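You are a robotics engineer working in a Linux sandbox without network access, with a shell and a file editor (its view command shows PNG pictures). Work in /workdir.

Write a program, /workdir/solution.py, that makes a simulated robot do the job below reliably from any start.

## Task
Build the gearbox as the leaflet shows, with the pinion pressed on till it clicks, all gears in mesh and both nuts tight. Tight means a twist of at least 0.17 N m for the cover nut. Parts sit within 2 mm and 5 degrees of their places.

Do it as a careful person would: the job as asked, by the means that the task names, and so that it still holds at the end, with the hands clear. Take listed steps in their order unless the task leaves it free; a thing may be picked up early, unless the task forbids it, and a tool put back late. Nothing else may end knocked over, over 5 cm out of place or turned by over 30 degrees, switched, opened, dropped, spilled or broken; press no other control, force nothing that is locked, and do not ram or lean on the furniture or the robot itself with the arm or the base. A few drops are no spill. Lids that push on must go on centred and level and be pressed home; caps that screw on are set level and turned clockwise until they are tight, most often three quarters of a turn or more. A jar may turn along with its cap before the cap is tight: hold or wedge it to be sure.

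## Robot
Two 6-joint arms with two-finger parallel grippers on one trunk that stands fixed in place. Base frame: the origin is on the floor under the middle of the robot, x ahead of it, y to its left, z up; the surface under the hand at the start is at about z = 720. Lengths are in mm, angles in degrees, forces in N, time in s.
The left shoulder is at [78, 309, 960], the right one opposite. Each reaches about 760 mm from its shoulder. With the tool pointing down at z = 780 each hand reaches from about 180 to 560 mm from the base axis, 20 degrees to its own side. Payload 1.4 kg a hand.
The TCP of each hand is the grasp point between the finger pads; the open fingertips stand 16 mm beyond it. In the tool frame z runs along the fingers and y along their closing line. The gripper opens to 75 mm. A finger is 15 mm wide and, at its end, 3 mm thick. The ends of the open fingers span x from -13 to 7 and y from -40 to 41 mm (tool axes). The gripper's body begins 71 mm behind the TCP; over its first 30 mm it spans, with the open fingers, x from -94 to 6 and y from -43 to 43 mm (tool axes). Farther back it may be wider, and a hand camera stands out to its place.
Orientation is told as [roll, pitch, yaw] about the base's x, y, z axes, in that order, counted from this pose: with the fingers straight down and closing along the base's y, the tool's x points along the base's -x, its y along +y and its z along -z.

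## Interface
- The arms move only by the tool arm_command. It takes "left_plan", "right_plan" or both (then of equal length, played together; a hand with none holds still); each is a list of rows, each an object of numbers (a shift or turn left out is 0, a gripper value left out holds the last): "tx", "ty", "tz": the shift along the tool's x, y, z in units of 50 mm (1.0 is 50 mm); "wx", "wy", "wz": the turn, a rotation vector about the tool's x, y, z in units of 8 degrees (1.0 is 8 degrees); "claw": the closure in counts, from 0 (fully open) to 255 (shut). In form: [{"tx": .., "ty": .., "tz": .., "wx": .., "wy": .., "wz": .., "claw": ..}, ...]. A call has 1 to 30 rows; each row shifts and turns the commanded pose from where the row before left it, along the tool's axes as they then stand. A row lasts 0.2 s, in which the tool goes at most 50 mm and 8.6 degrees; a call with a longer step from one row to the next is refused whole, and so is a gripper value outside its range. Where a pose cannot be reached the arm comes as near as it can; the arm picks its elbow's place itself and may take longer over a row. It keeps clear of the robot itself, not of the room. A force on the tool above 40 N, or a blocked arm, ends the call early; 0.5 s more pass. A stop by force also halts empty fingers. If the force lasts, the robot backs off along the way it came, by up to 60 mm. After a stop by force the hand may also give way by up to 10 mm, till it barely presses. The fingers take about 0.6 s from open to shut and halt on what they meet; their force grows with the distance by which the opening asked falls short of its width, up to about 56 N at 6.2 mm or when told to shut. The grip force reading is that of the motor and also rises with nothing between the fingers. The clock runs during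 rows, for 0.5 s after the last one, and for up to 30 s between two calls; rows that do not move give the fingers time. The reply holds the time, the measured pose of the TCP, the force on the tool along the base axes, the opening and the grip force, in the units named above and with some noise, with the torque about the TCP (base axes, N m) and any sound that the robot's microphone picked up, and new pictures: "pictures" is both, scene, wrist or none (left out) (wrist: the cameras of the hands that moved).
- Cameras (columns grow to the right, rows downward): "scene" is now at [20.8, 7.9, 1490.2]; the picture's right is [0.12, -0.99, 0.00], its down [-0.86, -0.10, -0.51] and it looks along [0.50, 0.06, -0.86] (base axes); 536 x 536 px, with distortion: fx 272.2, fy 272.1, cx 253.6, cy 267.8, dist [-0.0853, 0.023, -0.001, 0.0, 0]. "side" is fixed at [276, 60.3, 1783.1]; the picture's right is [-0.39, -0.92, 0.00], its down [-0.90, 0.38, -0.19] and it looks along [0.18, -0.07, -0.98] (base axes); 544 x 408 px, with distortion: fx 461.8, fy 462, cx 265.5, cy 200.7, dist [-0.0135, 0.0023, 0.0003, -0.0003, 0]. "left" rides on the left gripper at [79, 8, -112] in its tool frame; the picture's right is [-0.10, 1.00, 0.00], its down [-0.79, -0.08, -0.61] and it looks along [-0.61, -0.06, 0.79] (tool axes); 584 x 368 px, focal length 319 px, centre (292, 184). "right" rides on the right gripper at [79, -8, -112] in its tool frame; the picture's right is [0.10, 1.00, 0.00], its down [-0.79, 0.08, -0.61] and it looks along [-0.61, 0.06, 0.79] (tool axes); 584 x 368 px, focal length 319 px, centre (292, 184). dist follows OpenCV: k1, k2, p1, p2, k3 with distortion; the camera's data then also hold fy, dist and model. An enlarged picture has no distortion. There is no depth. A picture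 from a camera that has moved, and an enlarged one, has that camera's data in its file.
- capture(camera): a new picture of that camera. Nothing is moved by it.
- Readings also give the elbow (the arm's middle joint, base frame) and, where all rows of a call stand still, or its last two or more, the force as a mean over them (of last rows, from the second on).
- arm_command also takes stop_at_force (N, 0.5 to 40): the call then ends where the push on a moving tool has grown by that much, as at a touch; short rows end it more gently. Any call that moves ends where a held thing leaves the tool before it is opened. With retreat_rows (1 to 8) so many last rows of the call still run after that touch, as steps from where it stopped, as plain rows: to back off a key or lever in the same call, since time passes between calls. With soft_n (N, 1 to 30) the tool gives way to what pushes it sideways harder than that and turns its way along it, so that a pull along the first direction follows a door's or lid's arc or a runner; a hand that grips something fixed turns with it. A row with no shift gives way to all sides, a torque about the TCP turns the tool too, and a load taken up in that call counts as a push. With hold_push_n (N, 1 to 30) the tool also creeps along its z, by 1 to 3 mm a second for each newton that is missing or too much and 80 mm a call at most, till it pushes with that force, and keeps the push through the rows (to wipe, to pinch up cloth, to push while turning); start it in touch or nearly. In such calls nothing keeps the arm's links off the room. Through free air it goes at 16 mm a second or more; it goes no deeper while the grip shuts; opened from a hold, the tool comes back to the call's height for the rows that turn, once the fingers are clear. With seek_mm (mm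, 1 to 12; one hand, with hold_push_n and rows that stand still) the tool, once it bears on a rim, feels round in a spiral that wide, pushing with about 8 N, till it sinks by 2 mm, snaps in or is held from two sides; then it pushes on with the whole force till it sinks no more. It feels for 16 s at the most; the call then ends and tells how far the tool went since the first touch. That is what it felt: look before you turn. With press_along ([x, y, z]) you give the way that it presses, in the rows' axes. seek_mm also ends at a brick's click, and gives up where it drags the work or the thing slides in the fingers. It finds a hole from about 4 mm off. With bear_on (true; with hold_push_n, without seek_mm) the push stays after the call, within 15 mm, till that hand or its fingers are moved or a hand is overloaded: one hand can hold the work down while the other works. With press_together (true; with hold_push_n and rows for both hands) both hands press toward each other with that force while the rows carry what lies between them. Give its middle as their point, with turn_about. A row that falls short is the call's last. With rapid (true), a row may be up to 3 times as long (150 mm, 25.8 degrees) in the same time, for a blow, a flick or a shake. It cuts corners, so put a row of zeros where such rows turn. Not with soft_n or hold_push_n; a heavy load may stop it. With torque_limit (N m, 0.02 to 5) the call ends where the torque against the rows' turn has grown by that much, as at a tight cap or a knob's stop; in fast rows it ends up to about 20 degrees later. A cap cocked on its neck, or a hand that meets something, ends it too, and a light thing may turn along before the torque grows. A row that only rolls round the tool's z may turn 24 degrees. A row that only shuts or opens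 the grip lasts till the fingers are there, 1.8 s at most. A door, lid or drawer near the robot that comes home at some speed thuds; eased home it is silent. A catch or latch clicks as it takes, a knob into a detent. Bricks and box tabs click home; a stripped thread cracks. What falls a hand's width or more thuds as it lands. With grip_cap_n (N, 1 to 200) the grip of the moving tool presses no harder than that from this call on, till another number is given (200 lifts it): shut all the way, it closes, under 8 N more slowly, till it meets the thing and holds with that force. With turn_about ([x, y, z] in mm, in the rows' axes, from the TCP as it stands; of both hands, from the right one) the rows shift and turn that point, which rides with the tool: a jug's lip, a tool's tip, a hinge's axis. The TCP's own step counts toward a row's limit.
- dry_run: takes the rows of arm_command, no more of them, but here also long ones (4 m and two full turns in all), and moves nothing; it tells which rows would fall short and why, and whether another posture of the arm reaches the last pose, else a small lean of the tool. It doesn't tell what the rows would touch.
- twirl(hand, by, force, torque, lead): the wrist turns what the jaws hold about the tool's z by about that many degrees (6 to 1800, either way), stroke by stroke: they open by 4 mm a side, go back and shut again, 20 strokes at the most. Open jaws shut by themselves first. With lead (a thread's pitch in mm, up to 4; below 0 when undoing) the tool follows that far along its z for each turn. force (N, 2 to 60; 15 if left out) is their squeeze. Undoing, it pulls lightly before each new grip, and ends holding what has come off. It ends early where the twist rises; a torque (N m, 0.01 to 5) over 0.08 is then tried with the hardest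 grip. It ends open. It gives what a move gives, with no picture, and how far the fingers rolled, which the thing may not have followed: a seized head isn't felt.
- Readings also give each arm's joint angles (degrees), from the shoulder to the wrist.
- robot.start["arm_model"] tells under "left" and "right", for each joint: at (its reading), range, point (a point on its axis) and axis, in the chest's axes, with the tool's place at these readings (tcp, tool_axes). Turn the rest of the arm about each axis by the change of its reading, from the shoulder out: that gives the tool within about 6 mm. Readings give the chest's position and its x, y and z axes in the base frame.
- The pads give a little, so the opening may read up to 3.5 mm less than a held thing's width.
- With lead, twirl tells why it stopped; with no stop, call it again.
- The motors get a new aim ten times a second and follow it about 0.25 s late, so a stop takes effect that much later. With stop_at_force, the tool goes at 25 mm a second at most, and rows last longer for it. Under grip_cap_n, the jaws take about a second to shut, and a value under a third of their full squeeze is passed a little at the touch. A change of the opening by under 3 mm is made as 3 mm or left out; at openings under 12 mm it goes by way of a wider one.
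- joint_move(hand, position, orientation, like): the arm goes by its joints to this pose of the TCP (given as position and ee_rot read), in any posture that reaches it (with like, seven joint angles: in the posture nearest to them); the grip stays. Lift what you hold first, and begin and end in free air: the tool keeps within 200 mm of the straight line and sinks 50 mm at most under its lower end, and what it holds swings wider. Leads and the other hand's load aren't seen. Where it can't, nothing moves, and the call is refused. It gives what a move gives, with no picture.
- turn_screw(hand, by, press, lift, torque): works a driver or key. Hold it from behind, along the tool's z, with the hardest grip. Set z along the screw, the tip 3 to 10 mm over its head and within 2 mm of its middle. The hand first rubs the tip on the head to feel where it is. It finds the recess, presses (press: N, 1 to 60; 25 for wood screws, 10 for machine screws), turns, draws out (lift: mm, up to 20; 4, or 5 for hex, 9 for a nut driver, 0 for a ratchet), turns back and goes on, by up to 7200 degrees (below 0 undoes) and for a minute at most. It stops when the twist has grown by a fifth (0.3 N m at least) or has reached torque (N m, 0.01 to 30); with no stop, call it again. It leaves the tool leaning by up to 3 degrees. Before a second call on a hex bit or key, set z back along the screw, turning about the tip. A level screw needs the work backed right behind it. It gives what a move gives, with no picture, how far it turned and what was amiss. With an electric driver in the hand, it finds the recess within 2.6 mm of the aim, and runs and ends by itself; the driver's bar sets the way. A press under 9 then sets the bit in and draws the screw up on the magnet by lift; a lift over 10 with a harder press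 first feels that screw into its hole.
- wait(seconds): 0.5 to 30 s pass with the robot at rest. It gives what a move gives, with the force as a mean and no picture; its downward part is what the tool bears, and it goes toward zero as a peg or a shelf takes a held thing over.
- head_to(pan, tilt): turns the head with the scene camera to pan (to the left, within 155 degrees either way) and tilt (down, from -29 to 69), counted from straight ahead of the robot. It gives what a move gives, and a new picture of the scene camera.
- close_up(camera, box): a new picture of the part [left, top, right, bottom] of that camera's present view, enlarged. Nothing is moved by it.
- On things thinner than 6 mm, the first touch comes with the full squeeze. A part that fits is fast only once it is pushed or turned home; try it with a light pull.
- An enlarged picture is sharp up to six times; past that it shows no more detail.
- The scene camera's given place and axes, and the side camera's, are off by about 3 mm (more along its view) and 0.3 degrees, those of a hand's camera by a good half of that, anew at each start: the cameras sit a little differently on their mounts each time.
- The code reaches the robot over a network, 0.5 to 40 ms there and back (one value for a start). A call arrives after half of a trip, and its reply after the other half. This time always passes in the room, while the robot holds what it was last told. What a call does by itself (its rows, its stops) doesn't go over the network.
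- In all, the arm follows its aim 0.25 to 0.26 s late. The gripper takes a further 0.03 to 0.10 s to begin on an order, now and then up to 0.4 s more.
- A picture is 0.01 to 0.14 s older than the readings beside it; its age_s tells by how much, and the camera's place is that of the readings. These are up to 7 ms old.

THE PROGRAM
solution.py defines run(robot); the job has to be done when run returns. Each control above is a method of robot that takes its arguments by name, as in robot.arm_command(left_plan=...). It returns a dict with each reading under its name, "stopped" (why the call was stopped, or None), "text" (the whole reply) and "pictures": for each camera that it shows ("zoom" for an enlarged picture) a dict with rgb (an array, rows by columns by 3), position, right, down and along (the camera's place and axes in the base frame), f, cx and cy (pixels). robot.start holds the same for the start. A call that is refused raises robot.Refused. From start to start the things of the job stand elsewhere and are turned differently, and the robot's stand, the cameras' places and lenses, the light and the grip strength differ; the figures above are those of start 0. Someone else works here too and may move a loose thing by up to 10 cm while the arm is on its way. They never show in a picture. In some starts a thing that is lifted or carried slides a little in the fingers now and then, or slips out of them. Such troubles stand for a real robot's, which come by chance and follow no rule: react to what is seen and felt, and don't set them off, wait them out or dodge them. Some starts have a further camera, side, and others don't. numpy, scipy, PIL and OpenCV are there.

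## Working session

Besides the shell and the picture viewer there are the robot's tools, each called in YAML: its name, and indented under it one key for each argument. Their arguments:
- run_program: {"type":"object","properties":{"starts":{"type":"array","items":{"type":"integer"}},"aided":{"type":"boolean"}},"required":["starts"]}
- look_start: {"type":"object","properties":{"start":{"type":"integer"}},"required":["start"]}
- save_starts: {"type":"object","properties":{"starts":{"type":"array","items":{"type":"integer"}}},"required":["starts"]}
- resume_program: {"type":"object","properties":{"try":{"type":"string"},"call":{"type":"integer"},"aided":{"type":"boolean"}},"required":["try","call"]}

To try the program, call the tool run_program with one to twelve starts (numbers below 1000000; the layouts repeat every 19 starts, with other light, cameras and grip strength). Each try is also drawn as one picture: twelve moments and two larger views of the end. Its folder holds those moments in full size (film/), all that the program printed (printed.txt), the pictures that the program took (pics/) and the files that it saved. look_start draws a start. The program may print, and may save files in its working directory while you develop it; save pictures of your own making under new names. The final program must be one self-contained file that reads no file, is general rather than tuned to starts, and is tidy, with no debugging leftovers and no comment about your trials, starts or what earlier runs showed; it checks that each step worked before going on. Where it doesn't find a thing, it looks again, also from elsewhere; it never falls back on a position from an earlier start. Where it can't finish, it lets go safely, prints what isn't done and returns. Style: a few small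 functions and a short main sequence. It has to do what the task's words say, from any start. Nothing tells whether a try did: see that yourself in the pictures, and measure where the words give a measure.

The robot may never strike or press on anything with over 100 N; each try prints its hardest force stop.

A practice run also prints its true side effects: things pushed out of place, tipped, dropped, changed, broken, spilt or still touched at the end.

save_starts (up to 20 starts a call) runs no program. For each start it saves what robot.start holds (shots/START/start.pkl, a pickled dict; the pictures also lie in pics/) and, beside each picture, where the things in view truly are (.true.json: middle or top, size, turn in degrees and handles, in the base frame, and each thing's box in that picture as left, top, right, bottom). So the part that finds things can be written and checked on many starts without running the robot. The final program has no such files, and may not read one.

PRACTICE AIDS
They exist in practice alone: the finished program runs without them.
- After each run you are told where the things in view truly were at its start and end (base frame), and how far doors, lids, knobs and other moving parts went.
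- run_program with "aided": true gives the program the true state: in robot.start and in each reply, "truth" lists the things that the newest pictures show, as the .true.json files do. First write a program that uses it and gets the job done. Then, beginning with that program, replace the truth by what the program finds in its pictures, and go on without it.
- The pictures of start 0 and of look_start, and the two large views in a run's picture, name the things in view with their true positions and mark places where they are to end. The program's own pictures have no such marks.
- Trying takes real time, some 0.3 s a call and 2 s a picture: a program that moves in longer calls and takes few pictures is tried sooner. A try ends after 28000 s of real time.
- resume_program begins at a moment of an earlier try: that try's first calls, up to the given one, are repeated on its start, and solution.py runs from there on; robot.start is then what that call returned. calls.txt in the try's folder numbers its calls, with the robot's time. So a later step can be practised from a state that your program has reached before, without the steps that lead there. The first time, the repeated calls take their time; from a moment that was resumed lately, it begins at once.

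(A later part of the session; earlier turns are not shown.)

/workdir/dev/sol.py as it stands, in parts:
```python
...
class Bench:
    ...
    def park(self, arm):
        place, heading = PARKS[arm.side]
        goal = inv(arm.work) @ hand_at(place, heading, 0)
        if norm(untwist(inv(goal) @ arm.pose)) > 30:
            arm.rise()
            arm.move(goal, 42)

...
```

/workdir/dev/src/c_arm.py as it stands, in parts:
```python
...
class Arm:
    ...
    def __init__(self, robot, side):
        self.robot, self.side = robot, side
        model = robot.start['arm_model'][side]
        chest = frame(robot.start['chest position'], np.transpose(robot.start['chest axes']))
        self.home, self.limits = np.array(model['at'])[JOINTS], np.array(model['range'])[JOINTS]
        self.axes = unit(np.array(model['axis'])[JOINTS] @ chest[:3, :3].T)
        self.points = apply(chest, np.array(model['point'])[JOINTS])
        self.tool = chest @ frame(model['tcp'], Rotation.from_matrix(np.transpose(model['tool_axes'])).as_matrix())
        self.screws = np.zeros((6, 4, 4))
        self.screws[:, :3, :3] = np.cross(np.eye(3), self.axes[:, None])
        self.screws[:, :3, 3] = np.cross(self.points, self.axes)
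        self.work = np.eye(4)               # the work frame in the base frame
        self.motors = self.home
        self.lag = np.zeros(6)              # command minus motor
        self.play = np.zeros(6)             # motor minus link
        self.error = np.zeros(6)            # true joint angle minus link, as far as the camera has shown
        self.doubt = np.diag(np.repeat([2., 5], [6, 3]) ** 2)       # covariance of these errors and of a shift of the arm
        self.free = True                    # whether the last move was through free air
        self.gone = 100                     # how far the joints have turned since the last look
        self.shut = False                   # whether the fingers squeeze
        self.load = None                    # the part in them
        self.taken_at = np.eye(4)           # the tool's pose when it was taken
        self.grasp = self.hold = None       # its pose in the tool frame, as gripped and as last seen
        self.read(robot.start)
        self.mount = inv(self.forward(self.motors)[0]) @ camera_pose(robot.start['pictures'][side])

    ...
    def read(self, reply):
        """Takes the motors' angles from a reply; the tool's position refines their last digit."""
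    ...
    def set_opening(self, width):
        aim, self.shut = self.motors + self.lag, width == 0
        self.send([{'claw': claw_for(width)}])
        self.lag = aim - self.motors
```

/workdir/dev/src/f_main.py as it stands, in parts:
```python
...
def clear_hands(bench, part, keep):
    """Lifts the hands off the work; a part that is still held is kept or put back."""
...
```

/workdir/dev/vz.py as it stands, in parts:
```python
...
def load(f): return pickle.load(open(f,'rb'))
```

```bash
cd /workdir/dev; cat src/d_bench.py
```

```text
# ---------------------------------------------------------------- the bench

MAT_HEIGHT = 740
PARKS = {'left': ([230, 450, 960], 20), 'right': ([230, -450, 960], -20)}
SHELF = 215, 875        # the hand camera keeps ahead of or above the robot's own shelf (base frame)
TILTS = 0, 10, 18, 25, 30, 35, 40
STANDING = np.array([2, 2, 0, 0, 0, 3.])        # how a thing that rests on the board may be off
MOUNTED = np.array([.3, .3, 1.5, 0, 0, 3])      # and one that sits on its pin or in its hole


class Part(Body):
    """A loose part: its seat (y, z) on the housing, how far over the seat it meets its pin or hole,
    the height and width at which it is gripped, and how high its foot stands on the board."""

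    def __init__(self, name, solids, seat, entry, grip, width, stand=0):
        super().__init__(name, solids)
        self.seat, self.entry, self.grip, self.width, self.stand = upright(0, *seat), entry, grip, width, stand
        self.skin = np.vstack([skin(solid) for solid in solids if solid.top > solid.bottom])
        self.placed = False
        self.fast = name not in ('pinion', 'nut')       # these two must first click or be tightened
        self.slack = {'axle': 6, 'pillar': 6, 'nut': entry}.get(name, 3)     # seen higher over its seat, it is not on
        self.failed = []        # headings at which a hand has tried in vain

    @property
    def stance(self):
        """The pose, less a round part's turn about its own axis."""
        return turned(frame(self.pose[:3, 3]), self.pose[:3, 3], self.pose[:3, 2]) if self.round else self.pose

    @property
    def askew(self):
        return lean_of(self.pose) > 3

    @property
    def lying(self):
        return lean_of(self.pose) > 55

    def ways(self, leans):
        """Poses round the origin in which the part may have come to rest."""
        if self.round:
            ways = [upright(yaw=yaw) @ twist([0, 0, 0, lean, 0, 0]) for lean in leans for yaw in range(0, 360 if lean else 1, 20)]
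        else:
            ways = [upright(yaw=yaw) @ upright(y=y) for yaw in range(0, 360, 8) for y in range(-60, 61, 15)]
        return [way @ frame(-self.centre) for way in ways]

    def levelled(self):
        """The nearest pose in which the part lies flat on the mat, with its middle over the origin."""
        return raised(turned(frame(-self.middle) @ self.pose, np.zeros(3), self.pose[:3, 2] * [1, 1, 0]), self.radius)

    def grips_across(self, pose, tilt):
        """Tool poses for taking the part where it lies at a pose, with the hand heading for its foot."""
        points = apply(pose, np.outer([.5, .62, .74], [0, 0, self.height])) - [0, 0, self.radius - 1]
        return np.array([hand_at(point, bearing_of(-pose[:3, 2]), tilt) for point in points])

    @property
    def racked(self):
        return self.name == 'axle' and norm(self.pose[:3, 3] - RACK_HOLES, axis=1).min() < 3

    @property
    def mounted(self):
        """Whether it is on its pin or in its hole, at whatever height."""
        return self.pose is not None and norm((self.pose - self.seat)[:2, 3]) < 3 and lean_of(self.pose) < 8

    @property
    def seated(self):
        return self.mounted and (self.pose - self.seat)[2, 3] < self.slack


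def parts_list():
    """The parts in the leaflet's order."""
    gears = zip(('white gear', 'yellow gear', 'red gear'), (28, 30, 32), (LIGHT, YELLOW, RED), BUSHES, BUSH_TOPS)
    return [Part('pinion', PINION, (SPINDLE, 35), 10, 2.5, 21),
            *[Part('axle', AXLE, (y, 24), top - 24, 38, 6, 3) for y, top in zip(BUSHES[:3], BUSH_TOPS)],
            *[Part(name, compound(teeth, tint), (y, top), 82 - top, 8, 21) for name, teeth, tint, y, top in gears],
            Part('blue gear', OUTPUT, (BUSHES[3], BUSH_TOPS[3] - 16), 16, 24, 18, 2),
            *[Part('pillar', PILLAR, (y, DECK), STUD_TOP - DECK, 26, 14) for y in STUDS],
            Part('cover', COVER, (0, 75), 19.6, -1, 34, 7),
            *[Part('nut', NUT, (y, 80), 8, 3, 23.4) for y in STUDS]]


class Bench:
    """The board, the housing, the parts and the arms, as last seen."""

    def __init__(self, robot):
        self.robot, self.parts = robot, parts_list()
        self.arms = [Arm(robot, side) for side in PARKS]
        self.board = Body('board', [MAT] + FIXTURES, np.eye(4), GRID)
        self.housing = Body('housing', HOUSING, np.eye(4))
        self.work, self.view = np.eye(4), robot.start['pictures']['scene']
        self.before = self.sights = []      # from the head: when the present step began, and the latest

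    @property
    def bodies(self):
        for arm in self.arms:
            if arm.load:
                arm.load.pose = arm.pose @ arm.hold
        return [self.board, self.housing] + [part for part in self.parts if part.pose is not None]

    def park(self, arm):
        place, heading = PARKS[arm.side]
        goal = inv(arm.work) @ hand_at(place, heading, 0)
        if norm(untwist(inv(goal) @ arm.pose)) > 30:
            arm.rise()
            arm.move(goal, 42)

    def head_sight(self, box):
        picture = self.robot.close_up(camera='scene', box=[float(v) for v in box])['pictures']['zoom']
        return Sight(picture, inv(self.work) @ camera_pose(picture))

    def align(self, sight, pivot, doubt):
        """Corrects the pose of a sight's camera by the board and the housing."""
        for rough in (True, False):
            marks = np.vstack([sight.marks(body, self.bodies) for body in (self.board, self.housing)])
            fit = sight.fit(marks, pivot, doubt, rough)
            sight.camera = inv(fit.pose) @ sight.camera
        return fit

    def find_board(self):
        """Sets the work frame from the whole view of the head camera, turning the head if the board is not in it."""
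        spots = lattice([480, 0, MAT_HEIGHT], [260, 300], 10, np.arange(-180, 180, 6))
        for pan in (None, 0, 25, -25):
            if pan is not None:
                self.view = self.robot.head_to(pan=pan, tilt=55)['pictures']['scene']
            sight = self.head_sight([0, 0, *self.view['rgb'].shape[1::-1]])
            fit = sight.find(Body('board', [HOUSING[0], MAT]), spots, 10, [], np.array([8, 8, 5, .3, .3, 3]), 4)
            if fit.quality > .3:
                self.work = fit.pose
                return fit
        raise Setback('the board is nowhere to be seen')

    def head_sights(self):
        """Two enlarged views from the head that cover the mat."""
        whole = Sight(self.view, inv(self.work) @ camera_pose(self.view))
        sights = []
        for side in (-1, 1):
            corners = whole.pixels([[x, side * y, z] for x in (-205, 125) for y in (-30, 315) for z in (0, 50)])
            sights.append(self.head_sight([*corners.min(0), *corners.max(0)]))
            self.align(sights[-1], np.eye(4), np.array([5, 5, 5, .5, .5, 1.5]))
        return sights

    def spots_for(self, part):
        """Sets of places where the part could stand, each with their pitch and how far the part may be off."""
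        if part is next(other for other in self.parts if not other.placed):
            yield np.array([[*part.seat[:2, 3], part.seat[2, 3] + height, 0] for height in (0, 6, 9)]), 1, MOUNTED
        if part.name == 'axle':
            places = [(np.c_[RACK_HOLES, np.zeros(3)], 1)]
        elif part.round:
            places = [(lattice([MAT.x, 0, part.stand], [MAT.half_x, MAT.half_y], 2), 2)]
        else:
            places = [(lattice([MAT.x, 0, z], [MAT.half_x, MAT.half_y], 6, np.arange(0, 360, 4)), 6) for z in (part.stand, 0)]
        for spots, pitch in places:
            for body in self.bodies[1:]:
                spots = spots[body.distance(spots[:, :3]).min(1) > part.sizes[0, 2] - 2]
            yield spots, pitch, STANDING * pitch / 2

    def seek(self, part, sights):
        """Looks for a part all over the board."""
        best = Fit(None, .55 if part.radius < 15 else .45, None)
        for spots, pitch, doubt in self.spots_for(part):
            for sight in sights:
                seen = spots[sight.sample(sight.free, spots[:, :3] + [0, 0, part.height]) > 0]
                if len(seen):
                    best = max(best, sight.find(part, seen, pitch, self.bodies, doubt, 4), key=lambda fit: fit.quality)
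            if best.quality > .7:
                break
        part.pose = best.pose

    def survey(self):
        """Checks from the head that each loose part is where it was, and seeks the others, large ones first."""
        for arm in self.arms:
            self.park(arm)
        self.sights = self.head_sights()
        loose = [part for part in self.parts if not part.placed]
        for part in loose:
            if part.pose is not None and (part.askew or not any(self.refind(sight, part, 2, .5) for sight in self.sights)):
                part.pose = None
        for part in sorted(loose, key=lambda part: -part.radius):
            if part.pose is None:
                self.seek(part, self.sights)

    def landings(self):
        """Where something has changed since the step began, each with the sight that shows it; likely places first."""
        patches, found = [], []
        for before, sight in zip(self.before, self.sights):
            eye = sight.camera[:3, 3]
            for area, ray in sight.changes(before):
                points = eye + ray * ((np.arange(100, TABLE + 2, -1) - eye[2]) / ray[2])[:, None]
                clear = np.min([body.distance(points)[:, 0] for body in self.bodies if body.radius > 20], 0) > 6
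                point = points[np.cumprod(clear).sum() - 1]
                emptied = any(norm(point[:2] - apply(arm.taken_at, TIP)[:2]) < 25 for arm in self.arms)
                patches.append(((emptied, -area), sight, point))
        for _, sight, point in sorted(patches, key=lambda patch: patch[0]):
            if all(norm(point - other) > 12 for _, other in found):
                found.append((sight, point))
        return found

    def match(self, solids, pose, sights, doubt, rough=True):
        """Fits solids that may lie in any way to several sights at once."""
        model = Body('', solids, pose)
        views = [(sight, sight.marks(model, self.bodies)) for sight in sights]
        fit = fit_views(views, frame(model.middle), np.array(doubt), rough)
        return fit._replace(pose=fit.pose @ pose)

    def unrest(self, part, pose):
        """How far a part at this pose would sink into what is there, or hover over it on one side."""
        points = apply(pose, part.skin)
        gaps = np.min([points[:, 2] - TABLE] + [body.distance(points).min(1) for body in self.bodies], 0)
        sides = (points - apply(pose, part.centre))[:, :2] @ [[1, 0, -1, 0], [0, 1, 0, -1]] > -3
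        return np.abs(np.where(sides, gaps[:, None], np.inf).min(0)).max()

    def best_rest(self, part, poses, sights, doubt):
        """Narrows poses down to the one that fits the sights best and in which the part could rest."""
        plain = [toothless(solid) for solid in part.solids]
        for count, share in ((8, 1), (3, .6), (1, .3), (1, .2), (1, .2)):
            fine = share < .3
            if fine and part.solids[0].teeth:
                poses = [poses[0] @ upright(yaw=yaw) for yaw in range(0, 180, 2)]
            fits = [self.match(part.solids if fine else plain, pose, sights, share * np.array(doubt), not fine) for pose in poses]
            fits = [fit._replace(quality=fit.quality - .02 * max(self.unrest(part, fit.pose) - 2, 0)) for fit in fits]
            fits.sort(key=lambda fit: -fit.quality)
            poses = [fit.pose for fit in fits[:count]]
        return fits[0]

    def seek_fallen(self, part, point, sights):
        """Fits a part along the first sight's ray to a point in all the ways in which it may lie."""
        ray = sights[0].camera[:3, 3] - point
        plain = [toothless(solid) for solid in part.solids]
        ways = part.ways((0, 15, 30, 50) if part.radius > 15 else (0, 25, 50, 70, 90))
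        fits = [self.match(plain, frame(point + 8 * unit(ray)) @ way, sights[:1], [5, 5, 0, 8, 8, 8]) for way in ways]
        fits.sort(key=lambda fit: -fit.quality)
        poses = [frame(depth * unit(ray)) @ fit.pose for fit in fits[:14] for depth in range(-16, 33, 8)]
        fit = self.best_rest(part, poses, sights, [3, 3, 3, 8, 8, 8])
        if part.radius < 15:
            poses = [frame(point + (floor + height - point[2]) / ray[2] * ray) @ way for floor in (TABLE, 0, DECK)
                     for lean, height in ((0, part.centre[2]), (90, part.radius)) for way in part.ways([lean])]
            flat = self.best_rest(part, poses, sights, [7, 7, 0, 0, 0, 8])
            fit = flat if flat.quality > fit.quality - .04 else fit
        now, then = (self.match(part.solids, fit.pose, [sight], np.zeros(6), False).quality
                     for sight in (sights[0], self.before[self.sights.index(sights[0])]))
        return fit if then < .7 * now else fit._replace(quality=0)      # edges that were there before are not the part's

    def set_up(self):
        for arm in self.arms:
            self.calibrate(arm)
            self.park(arm)
        self.find_board()
        for arm in self.arms:
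            arm.work = self.work
        self.survey()
        for name in ('axle', 'pillar', 'nut'):
            alike = [part for part in self.parts if part.name == name]
            poses = sorted((part.pose for part in alike), key=lambda pose: np.inf if pose is None else -pose[1, 3])
            for part, pose in zip(alike, poses):
                part.pose = pose

    def calibrate(self, arm):
        """Finds from the open fingers how the camera sits on the hand."""
        sight = Sight(self.robot.start['pictures'][arm.side], arm.mount)
        left, right = both_fingers(FINGER_RIM, 75)
        marks = strokes(np.r_[left[:-1], right[1:]], np.r_[left[1:], right[:-1]], -LIGHT, STEP, 2)
        fit = sight.fit(marks, np.eye(4), np.array([2, 2, 2, .15, .15, .15]), True)
        arm.mount = inv(fit.pose) @ arm.mount
        return fit

    def hand_sight(self, arm, picture):
        hand = [apply(arm.pose, points) for points in both_fingers(FINGER, arm.opening + 1) + [PALM * [1, 1.5, 1]]]
        return Sight(picture, arm.pose @ arm.mount, hand)

    def look(self, arm):
        """Takes a picture with the hand camera and learns from it where the hand truly is."""
        picture = self.robot.capture(camera=arm.side)['pictures'][arm.side]
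        best, start = Fit(None, .3, None), arm.pose @ arm.mount
        sight = self.hand_sight(arm, picture)
        for gone, afresh in ((min(arm.gone, 60), True), (60, False), (120, True), (120, False), (200, True)):
            sight.camera = start if afresh else sight.camera
            fit = self.align(sight, frame(apply(arm.pose, TIP)), np.repeat([1.2 + .08 * gone, .3 + .025 * gone], 3))
            if fit.quality > best.quality + .03:
                best = fit._replace(pose=sight.camera)
            if best.quality > .65:
                break
        if best.pose is None:
            raise Setback('the hand camera cannot make out the board')
        arm.seen_at(best.pose @ inv(arm.mount))
        return self.hand_sight(arm, picture)

    def refind(self, sight, part, reach, least=.4):
        """Looks for a resting part within reach of where it was; tells whether it is there."""
        pose, others = part.pose, [body for body in self.bodies if body is not part]
        if part.askew:
            pivot = upright(*part.middle, bearing_of(pose[:3, 2]))
            fit = sight.fit(sight.marks(part, others), pivot, np.array([.7, reach / 2, .2, .3, .3, reach / 2]), True)
            fit = fit._replace(pose=fit.pose @ pose)
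        else:
            doubt = MOUNTED if part.mounted else STANDING * [.1, .1, 0, 0, 0, 1] if part.racked else STANDING
            spots = lattice(pose[:3, 3], reach if doubt is STANDING else 0, 1, [yaw_of(pose)])
            fit = sight.find(part, spots, 1, others, doubt, 2 if len(spots) > 1 else 0)
        if fit.quality > least:
            part.pose = fit.pose
        return fit.quality > least

    def height_of(self, sight, part, guess):
        """How high over its seat a part stands on its pin or in its hole."""
        part.pose = raised(part.seat, guess) @ upright(yaw=yaw_of(part.pose))
        if not self.refind(sight, part, 0, .3):
            raise Setback(f'the {part.name} is not at its place')
        return (part.pose - part.seat)[2, 3]

    def check_hold(self, sight, arm, fresh=False):
        """Measures how the part sits in the fingers: about as it was gripped, unless it has slid far since."""
        part, pose = arm.load, arm.pose
        arm.hold = arm.grasp
        pivot = upright(*apply(pose, TIP), yaw_of(pose @ FINGERS_DOWN))
        marks = sight.marks(part, self.bodies)
        fit = sight.fit(marks, pivot, np.array([.4, .3, .2, .2, .5, 4] if fresh else [.4, .3, 2, .2, 1, 1]), True)
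        slid = fit if fresh else sight.fit(marks, pivot, np.array([3, .4, 5, .3, 6, 3]), True)
        if fit.quality < .4 and slid.quality > max(fit.quality + .2, .45):
            arm.hold = arm.grasp = inv(pose) @ slid.pose @ part.pose
        elif fit.quality > .3:
            arm.hold = inv(pose) @ fit.pose @ part.pose
        return fit, slid

    def gaps(self, poses, opening, but):
        """The least gap between the hand at each pose and each solid on the bench."""
        points = np.vstack(both_fingers(FINGER, opening) + [PALM, CAMERA])
        points = points @ poses[:, :3, :3].swapaxes(1, 2) + poses[:, None, :3, 3]
        gaps = []
        for body in self.bodies:
            if body is not but:
                near = (points[..., 2] < body.pose[2, 3] + body.height + 20) & (norm(points[..., :2] - body.pose[:2, 3], axis=-1) < body.radius + 30)
                gap = np.full(near.shape + (len(body.solids),), 20, np.float32)
                gap[near] = body.distance(points[near])
                gaps.append(gap.min(1))
        return np.hstack(gaps)

    def effort(self, arm, poses, opening, part):
        """How awkward it is for the arm to stand at each pose and to rise from it."""
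        cost = (np.degrees(poses[:, 2, 1]) / 15) ** 2
        for heading in part.failed:
            cost += 2 * np.exp(-(wrap(bearing_of(poses[:, :3, 1]) - 90 - heading) / 25) ** 2)
        for rise in (0, CARRY + part.grip + 15 - poses[0, 2, 3]):
            joints, miss = arm.inverse(arm.work @ raised(poses, rise), arm.posture(poses))
            room = np.minimum(joints - arm.limits[:, 0], arm.limits[:, 1] - joints).min(1)
            cost += (np.maximum(60 - joints[:, 2], 0) / 30) ** 2 + (joints[:, 5] / 110) ** 2
            camera = (arm.forward(joints - arm.error)[0] @ arm.mount)[:, :3, 3]
            cost += (np.maximum(np.minimum(SHELF[0] - camera[:, 0], SHELF[1] - camera[:, 2]), 0) / 5) ** 2
            cost[(miss > .5) | (room < 7) | (joints[:, 2] < 20)] = np.inf
        able = np.isfinite(cost)
        if able.any():
            gaps = self.gaps(poses[able], opening, part)
            cost[able] += (np.maximum(6 - gaps, 0) ** 2).sum(1) / 5 + np.where(gaps.min(1) < .3, 100, 0)
        return cost

    def setting_effort(self, arm, part, hold):
        """The yaws at which a part that is held so can go on, and the effort of each; a nut needs room to turn on."""
        yaws = np.arange(-180, 180, 5) if part.round else [0]
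        poses = np.array([part.seat @ upright(yaw=yaw) @ inv(hold) for yaw in yaws])
        cost = self.effort(arm, poses, part.width + 7, part)
        if part.name == 'nut':
            cost = np.max([np.roll(cost, steps) for steps in range(11)], 0)
        return yaws, cost

    def plan(self, part):
        """The arm and the grip, counted from the part's stance, with which it is best taken and set down."""
        options = []
        for arm in self.arms:
            for tilt in TILTS:
                if part.round:
                    grips = np.array([hand_at([0, 0, part.grip], heading, tilt) for heading in range(-120, 121, 5)])
                    put = self.setting_effort(arm, part, inv(grips[0]))[1].min()
                else:
                    grips = np.array([hand_at([0, y, max(part.grip, 1 - part.pose[2, 3])], heading, tilt)
                                      for heading in (-90, 90) for y in range(-50, 51, 10)])
                    put = self.effort(arm, part.seat @ grips, part.width + 7, part) + (grips[:, 1, 3] / 40) ** 2
                cost = self.effort(arm, part.stance @ grips, part.width + 14, part) + put + ((tilt - 10) / 20) ** 2
                options.append((cost.min(), arm, grips[np.argmin(cost)]))
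        cost, arm, grip = min(options, key=lambda option: option[0])
        if cost > 100:
            raise Setback(f'no hand can bring the {part.name} to its place')
        return arm, grip

    def plan_lying(self, part, for_seat):
        """The effort, arm and grip for a lying part, of which either end may serve as the foot."""
        options = []
        for pose in (part.pose, part.pose @ twist([0, 0, part.height, 180, 0, 0])):
            for arm in self.arms:
                for tilt in TILTS:
                    tools = part.grips_across(pose, tilt)
                    costs = sum(self.effort(arm, tools, part.width + room, part) for room in (0, 14))
                    costs += ((tilt - (30 if for_seat else 10)) / 20) ** 2
                    for tool, cost in zip(tools, costs):
                        if for_seat and cost < 100:
                            cost += self.setting_effort(arm, part, inv(tool) @ pose)[1].min()
                        options.append((cost, arm, pose, tool))
        cost, arm, part.pose, tool = min(options, key=lambda option: option[0])
        return cost, arm, inv(part.stance) @ tool

    def free_spot(self, arm):
        """Where a lying load is best laid on the mat so that it can be taken from there to its seat."""
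        part = arm.load
        level = part.levelled()
        grip = inv(level) @ part.grips_across(level, 35)[-1]
        poses = np.array([upright(*spot) @ level for spot in lattice([-100, 0, 0], [60, 180], 30, range(0, 360, 30))])
        for body in self.bodies:
            if body is not part:
                points = poses[:, None, :3, 3] + poses[:, None, :3, 2] * np.linspace(0, part.height, 4)[:, None]
                poses = poses[body.distance(points)[..., body.sizes[:, 6] > 0].min((1, 2)) > part.radius + 10]
        later = [self.effort(other, poses @ grip, part.width + 14, part) + self.setting_effort(other, part, inv(grip))[1].min()
                 for other in self.arms]
        return poses[np.argmin(self.effort(arm, raised(poses @ inv(arm.hold), 8), part.width + 7, part) + np.min(later, 0))]

    def plan_strokes(self, nut):
        """The arm that turns a nut best, its pose where a stroke begins, and the angle of a stroke."""
        options, headings = [], np.arange(150, -151, -5)
        for arm in self.arms:
            for tilt in TILTS:
                poses = np.array([nut.seat @ hand_at([0, 0, nut.grip], heading, tilt) for heading in headings])
                easy = np.r_[False, self.effort(arm, poses, nut.width + 12, nut) < 3, False]
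                for first, end in np.flatnonzero(np.diff(easy)).reshape(-1, 2):
                    angle = min(headings[first] - headings[end - 1], 200)
                    options.append((angle - 1.5 * abs(tilt - 10), arm, poses[first], angle))
        if not options:
            raise Setback('no hand can turn the nut')
        return max(options, key=lambda option: option[0])[1:]
```

```bash
cd /workdir/dev; cat src/e_steps.py src/f_main.py; cat devtail.py
```

```text
# ---------------------------------------------------------------- taking and setting down

FLEX = 1.5      # how much deeper than the truth the joints read while the hand bears on something


def travel(bench, arm, goal, opening=None):
    """Rises, crosses the bench and stops high over the goal."""
    for other in bench.arms:
        if other is not arm:
            bench.park(other)
    arm.rise()
    arm.move(raised(goal, max(arm.headroom(goal), 25)), claw=None if opening is None else claw_for(opening))


def settle(arm, goal, within):
    """Moves to the goal and corrects by the joints' readings."""
    arm.move(goal, 6)
    for _ in range(4):
        if norm(arm.miss(goal, TIP)[:3]) < within:
            break
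        arm.trim(goal, TIP, np.array([1, 1, 1, .7, .7, .7]))


def peer(bench, part, point):
    """Sights of a point from its left and from its right, by whichever hands get there best."""
    sights, views = [], np.array([(heading, tilt) for heading in range(10, 111, 10) for tilt in (0, 10, 20, 30)])
    for side in (-1, 1):
        poses = np.array([upright(*point[:2], CARRY, side * heading) @ hand_at([-50 - 2 * tilt, 0, 0], 0, tilt) for heading, tilt in views])
        costs = np.array([bench.effort(arm, poses, 75, part) + (((views - [65, 0]) / 25) ** 2).sum(1) for arm in bench.arms])
        if costs.min() < 100:
            arm = bench.arms[costs.min(1).argmin()]
            travel(bench, arm, raised(poses[costs.min(0).argmin()], -25), 75)
            sights.append(bench.look(arm))
    return sights


def search(bench, part):
    """Looks with the hand cameras for a part that has fallen, or that the head does not see."""
    best = Fit(None, .35, None)
    for sight, point in bench.landings()[:4]:
        fit = bench.seek_fallen(part, point, [sight] + peer(bench, part, point))
        best = max(best, fit, key=lambda fit: fit.quality)
        if best.quality > .5:
            break
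    part.pose = best.pose
    for arm, side in zip(bench.arms, (1, -1)):
        for y, heading in ((150, -45), (200, 10)):
            if part.pose is None:
                travel(bench, arm, hand_at([-60, side * y, 0], side * heading, 10))
                bench.seek(part, [bench.look(arm)])
    if part.pose is None:
        raise Setback(f'the {part.name} is nowhere to be seen')


def pick(bench, part, arm, grip):
    """Takes a part from where it rests."""
    travel(bench, arm, part.stance @ grip, part.width + 14)
    bench.look(arm)
    clear, places = min(part.height, 45) - part.grip + 6, []
    for height, reach in ((clear + 18, 8), (clear, 3), (0, 3), (0, 3), (0, 3)):
        if height:
            arm.move(raised(part.stance @ grip, height), 15)
        else:
            settle(arm, part.stance @ grip, 1.2)
        if bench.refind(bench.look(arm), part, reach):
            places.append(part.pose[:3, 3].copy())
        elif height:
            raise Setback(f'the {part.name} is not where it was')
        part.pose[:3, 3] = np.median(places[:3], 0)
        if norm(arm.miss(part.stance @ grip, TIP)[:3]) < 1.8:
            break
    if part.lying:
        arm.touch(part.stance @ grip)
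    arm.set_opening(0)
    sight = bench.look(arm)
    hold = inv(arm.pose) @ part.pose
    point = apply(hold, [0, 0, part.grip])
    arm.load = part
    arm.hold = arm.grasp = upright(y=-point[1]) @ turned(hold, point, hold[:3, 2] * [1, 0, 1])      # the pads centre it
    if not arm.holding:
        raise Setback(f'the fingers missed the {part.name}')
    bench.check_hold(sight, arm, fresh=True)
    arm.grasp, arm.taken_at = arm.hold, arm.pose
    arm.move(raised(arm.pose, 25), 6)


def fetch(bench, part):
    """Takes a part so that it can go on, and returns the arm. One that lies awkwardly is first laid out on the mat."""
    if part.pose is None:
        raise Setback(f'the {part.name} has not been seen')
    if not part.lying:
        arm, grip = bench.plan(part)
    else:
        if part.middle[2] > part.radius + .5 or bench.plan_lying(part, for_seat=True)[0] > 25:
            lay_out(bench, part)
        cost, arm, grip = bench.plan_lying(part, for_seat=True)
        if cost > 100:
            raise Setback(f'no hand can stand the {part.name} up')
    pick(bench, part, arm, grip)
    return arm


def lay_out(bench, part):
    cost, arm, grip = bench.plan_lying(part, for_seat=False)
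    if cost > 100:
        raise Setback(f'no hand gets at the {part.name}')
    pick(bench, part, arm, grip)
    spot = bench.free_spot(arm)
    set_down(bench, arm, spot @ inv(arm.hold))
    part.pose = upright(*part.middle[:2]) @ part.levelled()


def seat_goal(arm, yaw, height):
    """The tool pose that holds the load upright over its seat."""
    return arm.load.seat @ upright(z=height, yaw=yaw) @ inv(arm.hold)


def offset_of(arm):
    """Where the load's foot is, counted from its seat."""
    return (inv(arm.load.seat) @ arm.pose @ arm.hold)[:3, 3]


def meshing_yaw(bench, sight, part, yaw):
    """The nearest yaw at which a gear's teeth stand over the gaps of the gear that drives it."""
    gears = [gear for gear in bench.parts if gear.solids[0].teeth]
    if part not in gears[1:]:
        return yaw
    driver, teeth = gears[gears.index(part) - 1], part.solids[0].teeth
    bench.refind(sight, driver, 1)
    return yaw + wrap(-yaw_of(driver.pose) * 12 / teeth - yaw, 360 / teeth)


def offer(bench, arm):
    """Brings the load to high over its pin or hole; returns the yaw at which it is to go on."""
    part = arm.load
    yaws, cost = bench.setting_effort(arm, part, arm.hold)
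    if cost.min() > 150:
        raise Setback(f'the {part.name} cannot go on as it is held')
    yaw = yaws[np.argmin(cost)]
    travel(bench, arm, seat_goal(arm, yaw, part.entry))
    sight = bench.look(arm)
    bench.check_hold(sight, arm)
    return meshing_yaw(bench, sight, part, yaw)


def feel(bench, arm):
    """Bears on the rim and nudges the load toward its hole; tells whether it sank in."""
    started = arm.load.entry - (1 if arm.load.name == 'nut' else 3)
    arm.press(5)
    for _ in range(8):
        offset = offset_of(arm)
        if offset[2] < started - FLEX or norm(offset[:2]) > 5:
            break
        arm.lean(arm.wind_up([*-.45 * unit(offset[:2]), 0, 0, 0, 0]))
    bench.look(arm)
    return offset_of(arm)[2] < started and norm(offset_of(arm)[:2]) < 5


def enter(bench, arm, yaw):
    """Starts the load on its pin or in its hole. The camera judges distance least well, so later tries vary it."""
    part = arm.load
    for farther in (0, 0, 2, -4, 6, -8, 4):
        arm.grasp = frame(farther * unit(TIP - arm.mount[:3, 3])) @ arm.grasp
        for _ in range(3):
            arm.move(seat_goal(arm, yaw, part.entry + 7), 8)
            bench.check_hold(bench.look(arm), arm)
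            if norm(offset_of(arm) - [0, 0, part.entry + 7]) < 5:
                break
        for _ in range(3):
            arm.move(seat_goal(arm, yaw, part.entry - 3), 3, free=False)
            if offset_of(arm)[2] < part.entry + 1:
                break
        if norm(offset_of(arm)[:2]) < 4 and feel(bench, arm):
            return
        arm.press(0)
    part.failed.append(yaw_of(arm.pose @ FINGERS_DOWN))
    raise Setback(f'the {part.name} does not find its hole')


def lower(bench, arm, yaw):
    """Slides the load down to its seat, turning it to and fro where it is held up."""
    for turn in (0, 0, 5, -5, 9, -9) if arm.load.solids[0].teeth else (0, 0, 0):
        arm.move(seat_goal(arm, yaw + turn, -2), 6, free=False)
        arm.press(5)
        bench.check_hold(bench.look(arm), arm)
        if offset_of(arm)[2] < (3 if arm.load.name == 'pinion' else 1):
            return
    if arm.load.solids[0].teeth or offset_of(arm)[2] > arm.load.entry / 2:
        raise Setback(f'the {arm.load.name} does not go down')


def press_home(arm):
    for push in (12, 16, 20, 23, 26):
        arm.load.fast = 'snap' in arm.press(push)['text']
        if arm.load.fast:
            return
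    raise Setback('the pinion does not click')


def release(arm):
    part = arm.load
    arm.press(0)
    part.pose, arm.load = arm.pose @ arm.hold, None
    arm.set_opening(part.width + 7)
    arm.move(raised(arm.pose, 25), 6)


def put_on(bench, arm):
    """Sets the load in its place and checks that it stays there."""
    part = arm.load
    yaw = offer(bench, arm)
    enter(bench, arm, yaw)
    if part.name == 'nut':
        swing(arm, part, arm.pose, -50, 5, free=False)
    else:
        lower(bench, arm, yaw)
    if part.name == 'pinion':
        press_home(arm)
    release(arm)
    bench.height_of(bench.look(arm), part, part.entry - 2 if part.name == 'nut' else 0)
    part.placed = part.seated
    if not part.placed:
        raise Setback(f'the {part.name} stands too high')


def set_down(bench, arm, goal):
    """Puts the load down off the housing."""
    travel(bench, arm, goal)
    for _ in range(2):
        bench.look(arm)
        arm.move(raised(goal, 22), 10)
    arm.touch(goal)
    release(arm)


# ---------------------------------------------------------------- the nuts

PITCH = 1
SNUG, TIGHT = .15, .25      # N m


def swing(arm, nut, pose, angle, pace, **options):
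    """Turns the hand from the pose about the nut's stud, along the thread, at pace degrees a row."""
    turns = angle * ramp(abs(angle) / pace)
    poses = np.array([nut.seat @ upright(z=PITCH * turn / 360, yaw=turn) @ inv(nut.seat) @ pose for turn in turns])
    return arm.follow(arm.inverse(arm.work @ poses, arm.posture(poses))[0], rapid=pace > 8, **options)


def meets_twist(arm, nut, angle, pace, limit):
    """Turns the gripped nut clockwise; tells whether the twist rose to the limit on the way."""
    try:
        reply = swing(arm, nut, arm.pose, -angle, pace, free=False, torque_limit=limit)
    except Setback as stop:
        if 'torque' not in str(stop):
            raise
        return True
    return reply[arm.side + '_torque'][2] > limit


def grip_nut(bench, arm, nut, start):
    """Shuts the fingers on a nut on its stud; returns how far it still has to go down."""
    height = bench.height_of(bench.look(arm), nut, (nut.pose - nut.seat)[2, 3])
    if norm(arm.miss(raised(start, height), TIP)[:3]) > 2.7:
        settle(arm, raised(start, height), 2)
    arm.set_opening(0)
    if abs(arm.opening - nut.width) > 3:
        raise Setback('the fingers missed the nut')
    return height


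def tighten(bench, nut):
    """Runs a nut down stroke by stroke, and with a fresh grip turns it slowly till it is tight."""
    arm, start, angle = bench.plan_strokes(nut)
    height, snug = nut.pose[2, 3] - nut.seat[2, 3], False
    travel(bench, arm, start, nut.width + 12)
    for lift in (15, 0):
        bench.look(arm)
        arm.move(raised(start, height + lift), 8)
    for _ in range(int(1.5 * 360 * nut.entry / PITCH / angle)):
        height = grip_nut(bench, arm, nut, start)
        if snug and height < 2:
            nut.fast = snug = meets_twist(arm, nut, 40, 2, TIGHT)
        else:
            snug = meets_twist(arm, nut, angle, 14, SNUG)
        arm.set_opening(nut.width + 12)
        if nut.fast:
            return arm.move(raised(arm.pose, 25), 6)
        back = wrap(yaw_of(start @ inv(arm.pose)) - 150) + 150
        swing(arm, nut, nut.seat @ upright(z=height - back / 180, yaw=-back) @ inv(nut.seat) @ start, back, 15)
    raise Setback('the nut does not get tight')



# ---------------------------------------------------------------- the job

def clear_hands(bench, part, keep):
    """Lifts the hands off the work; a part that is still held is kept or put back."""
    for arm in bench.arms:
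        if arm.load and not arm.holding:
            arm.load.pose, arm.load = None, None
        if arm.shut and not arm.load:
            arm.set_opening(max(arm.opening, part.width) + 7)
        arm.rise()
        if arm.load and not keep:
            set_down(bench, arm, arm.taken_at)


def recover(bench, part, keep):
    """After a setback, sees anew where everything is, unless the part is still in the hand."""
    clear_hands(bench, part, keep)
    if not any(arm.load for arm in bench.arms):
        part.placed = False
        bench.survey()
        if part.pose is None:
            search(bench, part)
        part.placed = part.seated and (part.fast or part.name == 'nut')


def build_in(bench, part):
    """Does the leaflet's step for one part, trying again after a setback."""
    for attempt in range(8):
        try:
            if attempt:
                recover(bench, part, keep=attempt % 3 > 0)
            else:
                bench.survey()
                bench.before = bench.sights
            if not part.placed:
                put_on(bench, next((arm for arm in bench.arms if arm.load), None) or fetch(bench, part))
            if not part.fast:
                tighten(bench, part)
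            return
        except Setback as setback:
            print(f'Setback with the {part.name}: {setback}.')
    clear_hands(bench, part, keep=False)
    raise Setback(f'the {part.name} could not be built in')


def run(robot):
    bench = Bench(robot)
    try:
        bench.set_up()
        for part in bench.parts:
            build_in(bench, part)
        print('The gearbox is built.')
    except Setback as setback:
        left = [part.name for part in bench.parts if not (part.placed and part.fast)]
        print(f'Stopped, as {setback}. Not done: {", ".join(left)}.')
    for arm in bench.arms:
        bench.park(arm)


# ================================================================ development hooks
import pickle, time, os
np.set_printoptions(precision=2, suppress=True, linewidth=200)
LOGF = None
def log(*a):
    global LOGF
    LOGF = LOGF or open('dev.log', 'w')
    print(*a, file=LOGF, flush=True)
class Proxy:
    def __init__(s, robot, n=0):
        s._r = robot; s.start = robot.start; s.Refused = robot.Refused; s.n = n; s.calls = []; s.time = 0; s.truth = {}
    def __getattr__(s, name):
        f = getattr(s._r, name)
        def call(**k):
            r = f(**k); s.n += 1; s.time = r.get('time', s.time)
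            s.calls.append((s.n, name, k, {a: b for a, b in r.items() if a != 'pictures'}))
            if r.get('truth'): s.truth = r['truth']
            return r
        return call
def overlay(sight, markss, k=1.5, cols=((0,255,0),(255,0,255),(0,255,255),(255,255,0))):
    im = cv2.resize(np.uint8(sight.image), None, fx=k, fy=k, interpolation=cv2.INTER_CUBIC)
    for i, m in enumerate(markss):
        for u in sight.pixels(m[:, :3]):
            cv2.circle(im, tuple(np.int32(((u+.5)*k-.5)*8)), 4, cols[min(i, 3)], -1, cv2.LINE_AA, 3)
    return im
def hook(cls, name):
    f = getattr(cls, name)
    def deco(g):
        setattr(cls, name, lambda self, *a, **k: g(f, self, *a, **k))
    return deco
def stamp(r): return '[%d %.0f]' % (r.n, r.time)
def state(b):
    return dict(work=b.work, housing=b.housing.pose, parts=[{k: v for k, v in p.__dict__.items() if k in ('pose', 'placed', 'stand', 'fast', 'failed')} for p in b.parts],
                arms=[dict({k: v for k, v in a.__dict__.items() if k not in ('robot', 'load', 'reply')}, load=b.parts.index(a.load) if a.load else None) for a in b.arms])
def pack(x): return (np.uint8(x.image), x.camera, x.focal, x.centre, x.free)
def unpack(x):
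    s = Sight(dict(rgb=x[0], f=x[2], cx=x[3][0] + .5, cy=x[3][1] + .5), x[1]); s.free = x[4]; return s
def save(b, tag):
    os.makedirs('st', exist_ok=True); pickle.dump(dict(state(b), before=[pack(x) for x in b.before] if tag != 'build_in' else []), open('st/%s_%d.pkl' % (tag, b.robot.n), 'wb')); log(stamp(b.robot), 'STATE', tag)
def restore(robot, f):
    s = pickle.load(open(f, 'rb')); b = Bench.__new__(Bench); r = Proxy(robot, int(f[:-4].split('_')[-1]))
    r.start = pickle.load(open(os.path.dirname(f) + '/start.pkl', 'rb')); Bench.__init__(b, r)
    os.makedirs('st', exist_ok=True); pickle.dump(r.start, open('st/start.pkl', 'wb'))
    b.work = s['work']; b.housing.pose = s['housing']; b.before = [unpack(x) for x in s.get('before', [])]
    for p, d in zip(b.parts, s['parts']): p.__dict__.update(d)
    for a, d in zip(b.arms, s['arms']): a.__dict__.update({k: v for k, v in d.items() if k != 'friction'}); a.load = None if d['load'] is None else b.parts[d['load']]
    for a in b.arms: a.taken_at = np.eye(4) if a.taken_at is None else a.taken_at
    return b
def begin(robot):
    os.makedirs('st', exist_ok=True); pickle.dump(dict(robot.start), open('st/start.pkl', 'wb'))
    return Bench(Proxy(robot))
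def finish(b):
    pickle.dump(b.robot.calls, open('calls.pkl', 'wb')); pickle.dump(MOVES, open('moves.pkl', 'wb'))
def snap(b, sight, part=None, tag=''):
    os.makedirs('ov', exist_ok=True)
    ms = [np.vstack([sight.marks(x, b.bodies) for x in (b.board, b.housing)])] + ([sight.marks(part, b.bodies)] if part else [])
    cv2.imwrite('ov/%03d%s.jpg' % (b.robot.n, tag), overlay(sight, ms)[..., ::-1])
MOVES = []
@hook(Bench, 'align')
def _(f, b, sight, pivot, doubt):
    r = f(b, sight, pivot, doubt); b.lastfit = r; b.fits = getattr(b, 'fits', []) + [r]; return r
@hook(Bench, 'look')
def _(f, b, arm):
    before = arm.pose; st = state(b); b.fits = []; s = f(b, arm); d = untwist(arm.pose @ inv(before)); d[:3] = apply(arm.pose, TIP) - apply(before, TIP)
    log(stamp(b.robot), 'look', arm.side[0], 'q' + '/'.join('%.2f' % x.quality for x in b.fits), 'sd%.2f' % norm(b.lastfit.spread[:3]), 'corr', d, 'tip', apply(arm.pose, TIP), *(['load', untwist(arm.pose @ arm.hold)] if arm.load else []))
    os.makedirs('lk', exist_ok=True); pickle.dump((st, arm.side, np.uint8(s.image), s.focal, s.centre, state(b)), open('lk/%03d.pkl' % b.robot.n, 'wb'))
    snap(b, s, arm.load); return s
@hook(Sight, 'find')
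def _(f, s, *a):
    r = f(s, *a); Sight.last = r; return r
@hook(Sight, 'fit')
def _(f, s, *a):
    r = f(s, *a); Sight.lastfit = r; return r
@hook(Bench, 'refind')
def _(f, b, sight, part, *a):
    askew = part.askew; r = f(b, sight, part, *a); q = Sight.lastfit._replace(pose=part.pose) if askew else Sight.last
    if sight.image.shape[1] == 584 or not r and sight.sample(sight.free, part.pose[:3, 3]): log('    refind', part.name, 'q%.2f' % q.quality, q.pose is not None and untwist(q.pose), *(['mid', part.middle, near(b, part)] if askew else []), '' if r else 'NOT THERE')
    if sight.image.shape[1] == 584: snap(b, sight, part)
    return r
@hook(Bench, 'height_of')
def _(f, b, sight, part, g):
    r = f(b, sight, part, g); log('    height', part.name, round(r, 2), near(b, part)); return r
@hook(Bench, 'seek')
def _(f, b, part, *a):
    r = f(b, part, *a); log('    seek', part.name, part.pose is not None and untwist(part.pose)); return r
@hook(Bench, 'head_sights')
def _(f, b):
    r = f(b); os.makedirs('lk', exist_ok=True); pickle.dump((state(b), [(np.uint8(x.image), x.camera, x.focal, x.centre) for x in r]), open('lk/head_%03d.pkl' % b.robot.n, 'wb')); return r
@hook(Bench, 'plan')
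def _(f, b, part):
    r = f(b, part); log('=====', part.name, r[0].side, 'tilt %.0f' % (180 - lean_of(r[1])), 'heading %.0f' % yaw_of(part.stance @ r[1] @ FINGERS_DOWN)); return r
@hook(Bench, 'plan_lying')
def _(f, b, part, for_seat):
    r = f(b, part, for_seat); t = part.stance @ r[2]; log('===== lying', for_seat, part.name, 'cost %.1f' % r[0], r[1].side, 'tilt %.0f' % (180 - lean_of(t)), 'heading %.0f' % yaw_of(t @ FINGERS_DOWN), 'at', apply(r[2], TIP)); return r
@hook(Bench, 'free_spot')
def _(f, b, arm):
    r = f(b, arm); log('===== spot', apply(r, [0, 0, arm.load.height / 2]), 'axis', r[:3, 2]); return r
@hook(Bench, 'landings')
def _(f, b):
    r = f(b); log('    landings', [p for s, p in r]); return r
@hook(Bench, 'seek_fallen')
def _(f, b, part, point, sights):
    os.makedirs('fa', exist_ok=True); pickle.dump((b.parts.index(part), state(b), point, [pack(x) for x in sights], truth(b, part.name.split()[-1]), [pack(x) for x in b.before]), open('fa/%03d.pkl' % b.robot.n, 'wb'))
    r = f(b, part, point, sights); part.pose = r.pose; log('    fallen', part.name, 'q%.2f' % r.quality, apply(r.pose, [0, 0, part.height / 2]), 'axis', r.pose[:3, 2], 'lean %.0f' % lean_of(r.pose), 'true', near(b, part)); part.pose = None; return r
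@hook(Bench, 'plan_strokes')
def _(f, b, part):
    r = f(b, part); log('===== strokes', r[0].side, 'tilt %.0f' % (180 - lean_of(r[1])), 'heading %.0f' % yaw_of(r[1] @ FINGERS_DOWN), r[2]); return r
def near(b, part):
    t = [x for x in truth(b, part.name.split()[-1]) if part.pose is not None]
    return min(t, key=lambda x: norm(np.array(x[1:4]) - part.pose[:3, 3]))[1:] if t else ''
@hook(Bench, 'check_hold')
def _(f, b, sight, arm, **k):
    before, g = arm.pose @ arm.hold, arm.grasp; r = f(b, sight, arm, **k); now = arm.pose @ arm.hold; d = untwist(now @ inv(before)); d[:3] = (now - before)[:3, 3]
    b.bodies; log('    hold q%.2f/%.2f' % (r[0].quality, r[1].quality), 'SLID' if g is not arm.grasp else '', 'change', d, 'mid', apply(now, [0, 0, arm.load.height / 2])[:2], 'foot %.1f lean %.1f' % (now[2, 3], lean_of(now)), 'true', near(b, arm.load)); snap(b, sight, arm.load); return r
@hook(Bench, 'calibrate')
def _(f, b, arm):
    r = f(b, arm); log('mount', arm.side, r.quality, untwist(r.pose)); return r
@hook(Arm, 'follow')
def _(f, a, path, free=True, **k):
    m0, l0, j0, p0 = a.motors, a.lag, a.joints, a.play; r = f(a, path, free, **k)
    MOVES.append((a.robot.n, a.side, free, m0, l0, p0, np.array(path) - j0, a.motors, a.lag, a.joints - j0))
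    log(stamp(a.robot), 'move n%d' % len(path), 'want', path[-1] - j0, 'err', a.joints - path[-1], 'mm', a.forward(a.joints)[0][:3, 3] - a.forward(path[-1])[0][:3, 3], *([] if free else ['lag', a.lag]), said(r))
    return r
@hook(Arm, 'set_opening')
def _(f, a, w):
    f(a, w); r = a.reply; log(stamp(a.robot), 'open', w, '->', a.opening, r[a.side + '_grip_force'], said(r)); return r
def said(r):
    keys = ('time:', 'left_', 'right_', 'chest', 'head pan', 'left joints', 'right joints', 'stops so far')
    return ' '.join(l for l in r['text'].split('\n') if not l.startswith(keys))[:300]
def force(a):
    r = a.reply; return 'F%s T%s' % (r.get(a.side + '_mean force', r[a.side + '_force']), r[a.side + '_torque'])
@hook(Arm, 'press')
def _(f, a, push, *k, **kk):
    r = f(a, push, *k, **kk); log(stamp(a.robot), 'press', push, *k, *kk.values(), 'at', untwist(a.pose @ a.hold if a.load else a.pose @ frame(TIP) @ FINGERS_DOWN), force(a), said(r)); return r
@hook(Arm, 'lean')
def _(f, a, ch):
    r = f(a, ch)
    if np.abs(ch[1:3]).max() < .3: log(stamp(a.robot), '  lean', 'at', untwist(a.pose @ a.hold if a.load else a.pose @ frame(TIP) @ FINGERS_DOWN), force(a), said(r))
    return r
def truth(b, name=''):
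    W = inv(b.work); h = [t for t in b.robot.truth if 'housing' in t['name']]
    o = np.array(h[0]['centre'][:2] + [740]) if h else b.work[:3, 3]
    return [(t['name'], *(np.array(t['centre']) - o)[:2].tolist(), t['foot_top_z'][0] - 740, t['yaw'], t['tilt']) for t in b.robot.truth if name.split()[0] in t['name'] and 'housing' not in t['name'] and 'foot_top_z' in t]
def wrapf(name):
    f = globals()[name]
    def g(*a, **k):
        b = a[0] if isinstance(a[0], Bench) else None
        log('--', name)
        if name in ('fetch', 'put_on', 'tighten', 'recover', 'build_in'): save(b, name)
        try: r = f(*a, **k)
        except Setback as e:
            if not hasattr(e, 'told'): e.told = 1; log('SETBACK in', name, e)
            raise
        if name in ('offer', 'feel', 'meets_twist'): log('--', name, '->', r, *([force(a[0]), a[0].reply['stopped']] if name == 'meets_twist' else []))
        return r
    globals()[name] = g
for n_ in ('pick', 'offer', 'enter', 'feel', 'lower', 'release', 'put_on', 'tighten', 'recover', 'meets_twist', 'set_down', 'search', 'fetch', 'lay_out', 'peer', 'build_in'): wrapf(n_)
clean_run = run
def run(robot):
    os.makedirs('st', exist_ok=True); pickle.dump(dict(robot.start), open('st/start.pkl', 'wb')); r = Proxy(robot)
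    try: clean_run(r)
    finally: pickle.dump(r.calls, open('calls.pkl', 'wb'))
def go_on(robot, f):
    b = restore(robot, f)
    try:
        for p in b.parts:
            if not (p.placed and p.fast): build_in(b, p)
        for a in b.arms: b.park(a)
        print('done')
    except Setback as e: print(e)
    finally: finish(b)
```

```bash
cd /workdir/dev; cat ed.py; python3 - <<'E'
import re
p='src/f_main.py'; s=open(p).read()
s=s.replace('''def clear_hands(bench, part, keep):
    """Lifts the hands off the work; a part that is still held is kept or put back."""
    for arm in bench.arms:
        if arm.load and not arm.holding:
            arm.load.pose, arm.load = None, None
        if arm.shut and not arm.load:
            arm.set_opening(max(arm.opening, part.width) + 7)
''','''def clear_hands(bench, keep):
    """Lifts the hands off the work; a part that is still held is kept or put back."""
    for arm in bench.arms:
        if arm.load and not arm.holding:
            arm.load.pose, arm.load = None, None
        if arm.shut and not arm.load:
            arm.set_opening(max(arm.opening + 7, arm.shut))
''')
s=s.replace("    clear_hands(bench, part, keep)\n","    clear_hands(bench, keep)\n")
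s=s.replace("    clear_hands(bench, part, keep=False)\n","")
s=s.replace('''def run(robot):''','''def withdraw(bench):
    """Puts back what is still held and takes both hands away."""
    for _ in range(3):
        try:
            clear_hands(bench, keep=False)
            for arm in bench.arms:
                bench.park(arm)
            return
        except Setback as setback:
            print(f'Setback while withdrawing: {setback}.')


def run(robot):''')
s=s.replace('''    for arm in bench.arms:
        bench.park(arm)
''','''    withdraw(bench)
''') if False else s
i=s.rindex("    for arm in bench.arms:\n        bench.park(arm)")
s=s[:i]+"    withdraw(bench)\n"
open(p,'w').write(s)
p='src/c_arm.py'; s=open(p).read()
s=s.replace("        self.shut = False                   # whether the fingers squeeze\n","        self.shut = 0                       # while the fingers squeeze, the opening from which they shut\n")
s=s.replace("aim, self.shut = self.motors + self.lag, width == 0","aim, self.shut = self.motors + self.lag, 0 if width else self.opening")
open(p,'w').write(s)
E
cat src/f_main.py; cat x0.py; grep -n "shut" src/*.py
```

```text
def sub(f, old, new):
    s=open(f).read(); assert s.count(old)==1,(f,old,s.count(old)); open(f,'w').write(s.replace(old,new))
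def between(f, a, b, new):
    s=open(f).read(); i=s.index(a); j=s.index(b,i) if b else len(s); open(f,'w').write(s[:i]+new+s[j:])
A,B,C,D,E,F=['/workdir/dev/src/'+n+'.py' for n in ('a_geometry','b_vision','c_arm','d_bench','e_steps','f_main')]

# ---------------------------------------------------------------- the job

def clear_hands(bench, keep):
    """Lifts the hands off the work; a part that is still held is kept or put back."""
    for arm in bench.arms:
        if arm.load and not arm.holding:
            arm.load.pose, arm.load = None, None
        if arm.shut and not arm.load:
            arm.set_opening(max(arm.opening + 7, arm.shut))
        arm.rise()
        if arm.load and not keep:
            set_down(bench, arm, arm.taken_at)


def recover(bench, part, keep):
    """After a setback, sees anew where everything is, unless the part is still in the hand."""
    clear_hands(bench, keep)
    if not any(arm.load for arm in bench.arms):
        part.placed = False
        bench.survey()
        if part.pose is None:
            search(bench, part)
        part.placed = part.seated and (part.fast or part.name == 'nut')


def build_in(bench, part):
    """Does the leaflet's step for one part, trying again after a setback."""
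    for attempt in range(8):
        try:
            if attempt:
                recover(bench, part, keep=attempt % 3 > 0)
            else:
                bench.survey()
                bench.before = bench.sights
            if not part.placed:
                put_on(bench, next((arm for arm in bench.arms if arm.load), None) or fetch(bench, part))
            if not part.fast:
                tighten(bench, part)
            return
        except Setback as setback:
            print(f'Setback with the {part.name}: {setback}.')
    raise Setback(f'the {part.name} could not be built in')


def withdraw(bench):
    """Puts back what is still held and takes both hands away."""
    for _ in range(3):
        try:
            clear_hands(bench, keep=False)
            for arm in bench.arms:
                bench.park(arm)
            return
        except Setback as setback:
            print(f'Setback while withdrawing: {setback}.')


def run(robot):
    bench = Bench(robot)
    try:
        bench.set_up()
        for part in bench.parts:
            build_in(bench, part)
        print('The gearbox is built.')
    except Setback as setback:
        left = [part.name for part in bench.parts if not (part.placed and part.fast)]
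        print(f'Stopped, as {setback}. Not done: {", ".join(left)}.')
    withdraw(bench)

src/c_arm.py:64:        self.shut = 0                       # while the fingers squeeze, the opening from which they shut
src/c_arm.py:258:        aim, self.shut = self.motors + self.lag, 0 if width else self.opening
src/f_main.py:9:        if arm.shut and not arm.load:
src/f_main.py:10:            arm.set_opening(max(arm.opening + 7, arm.shut))
```

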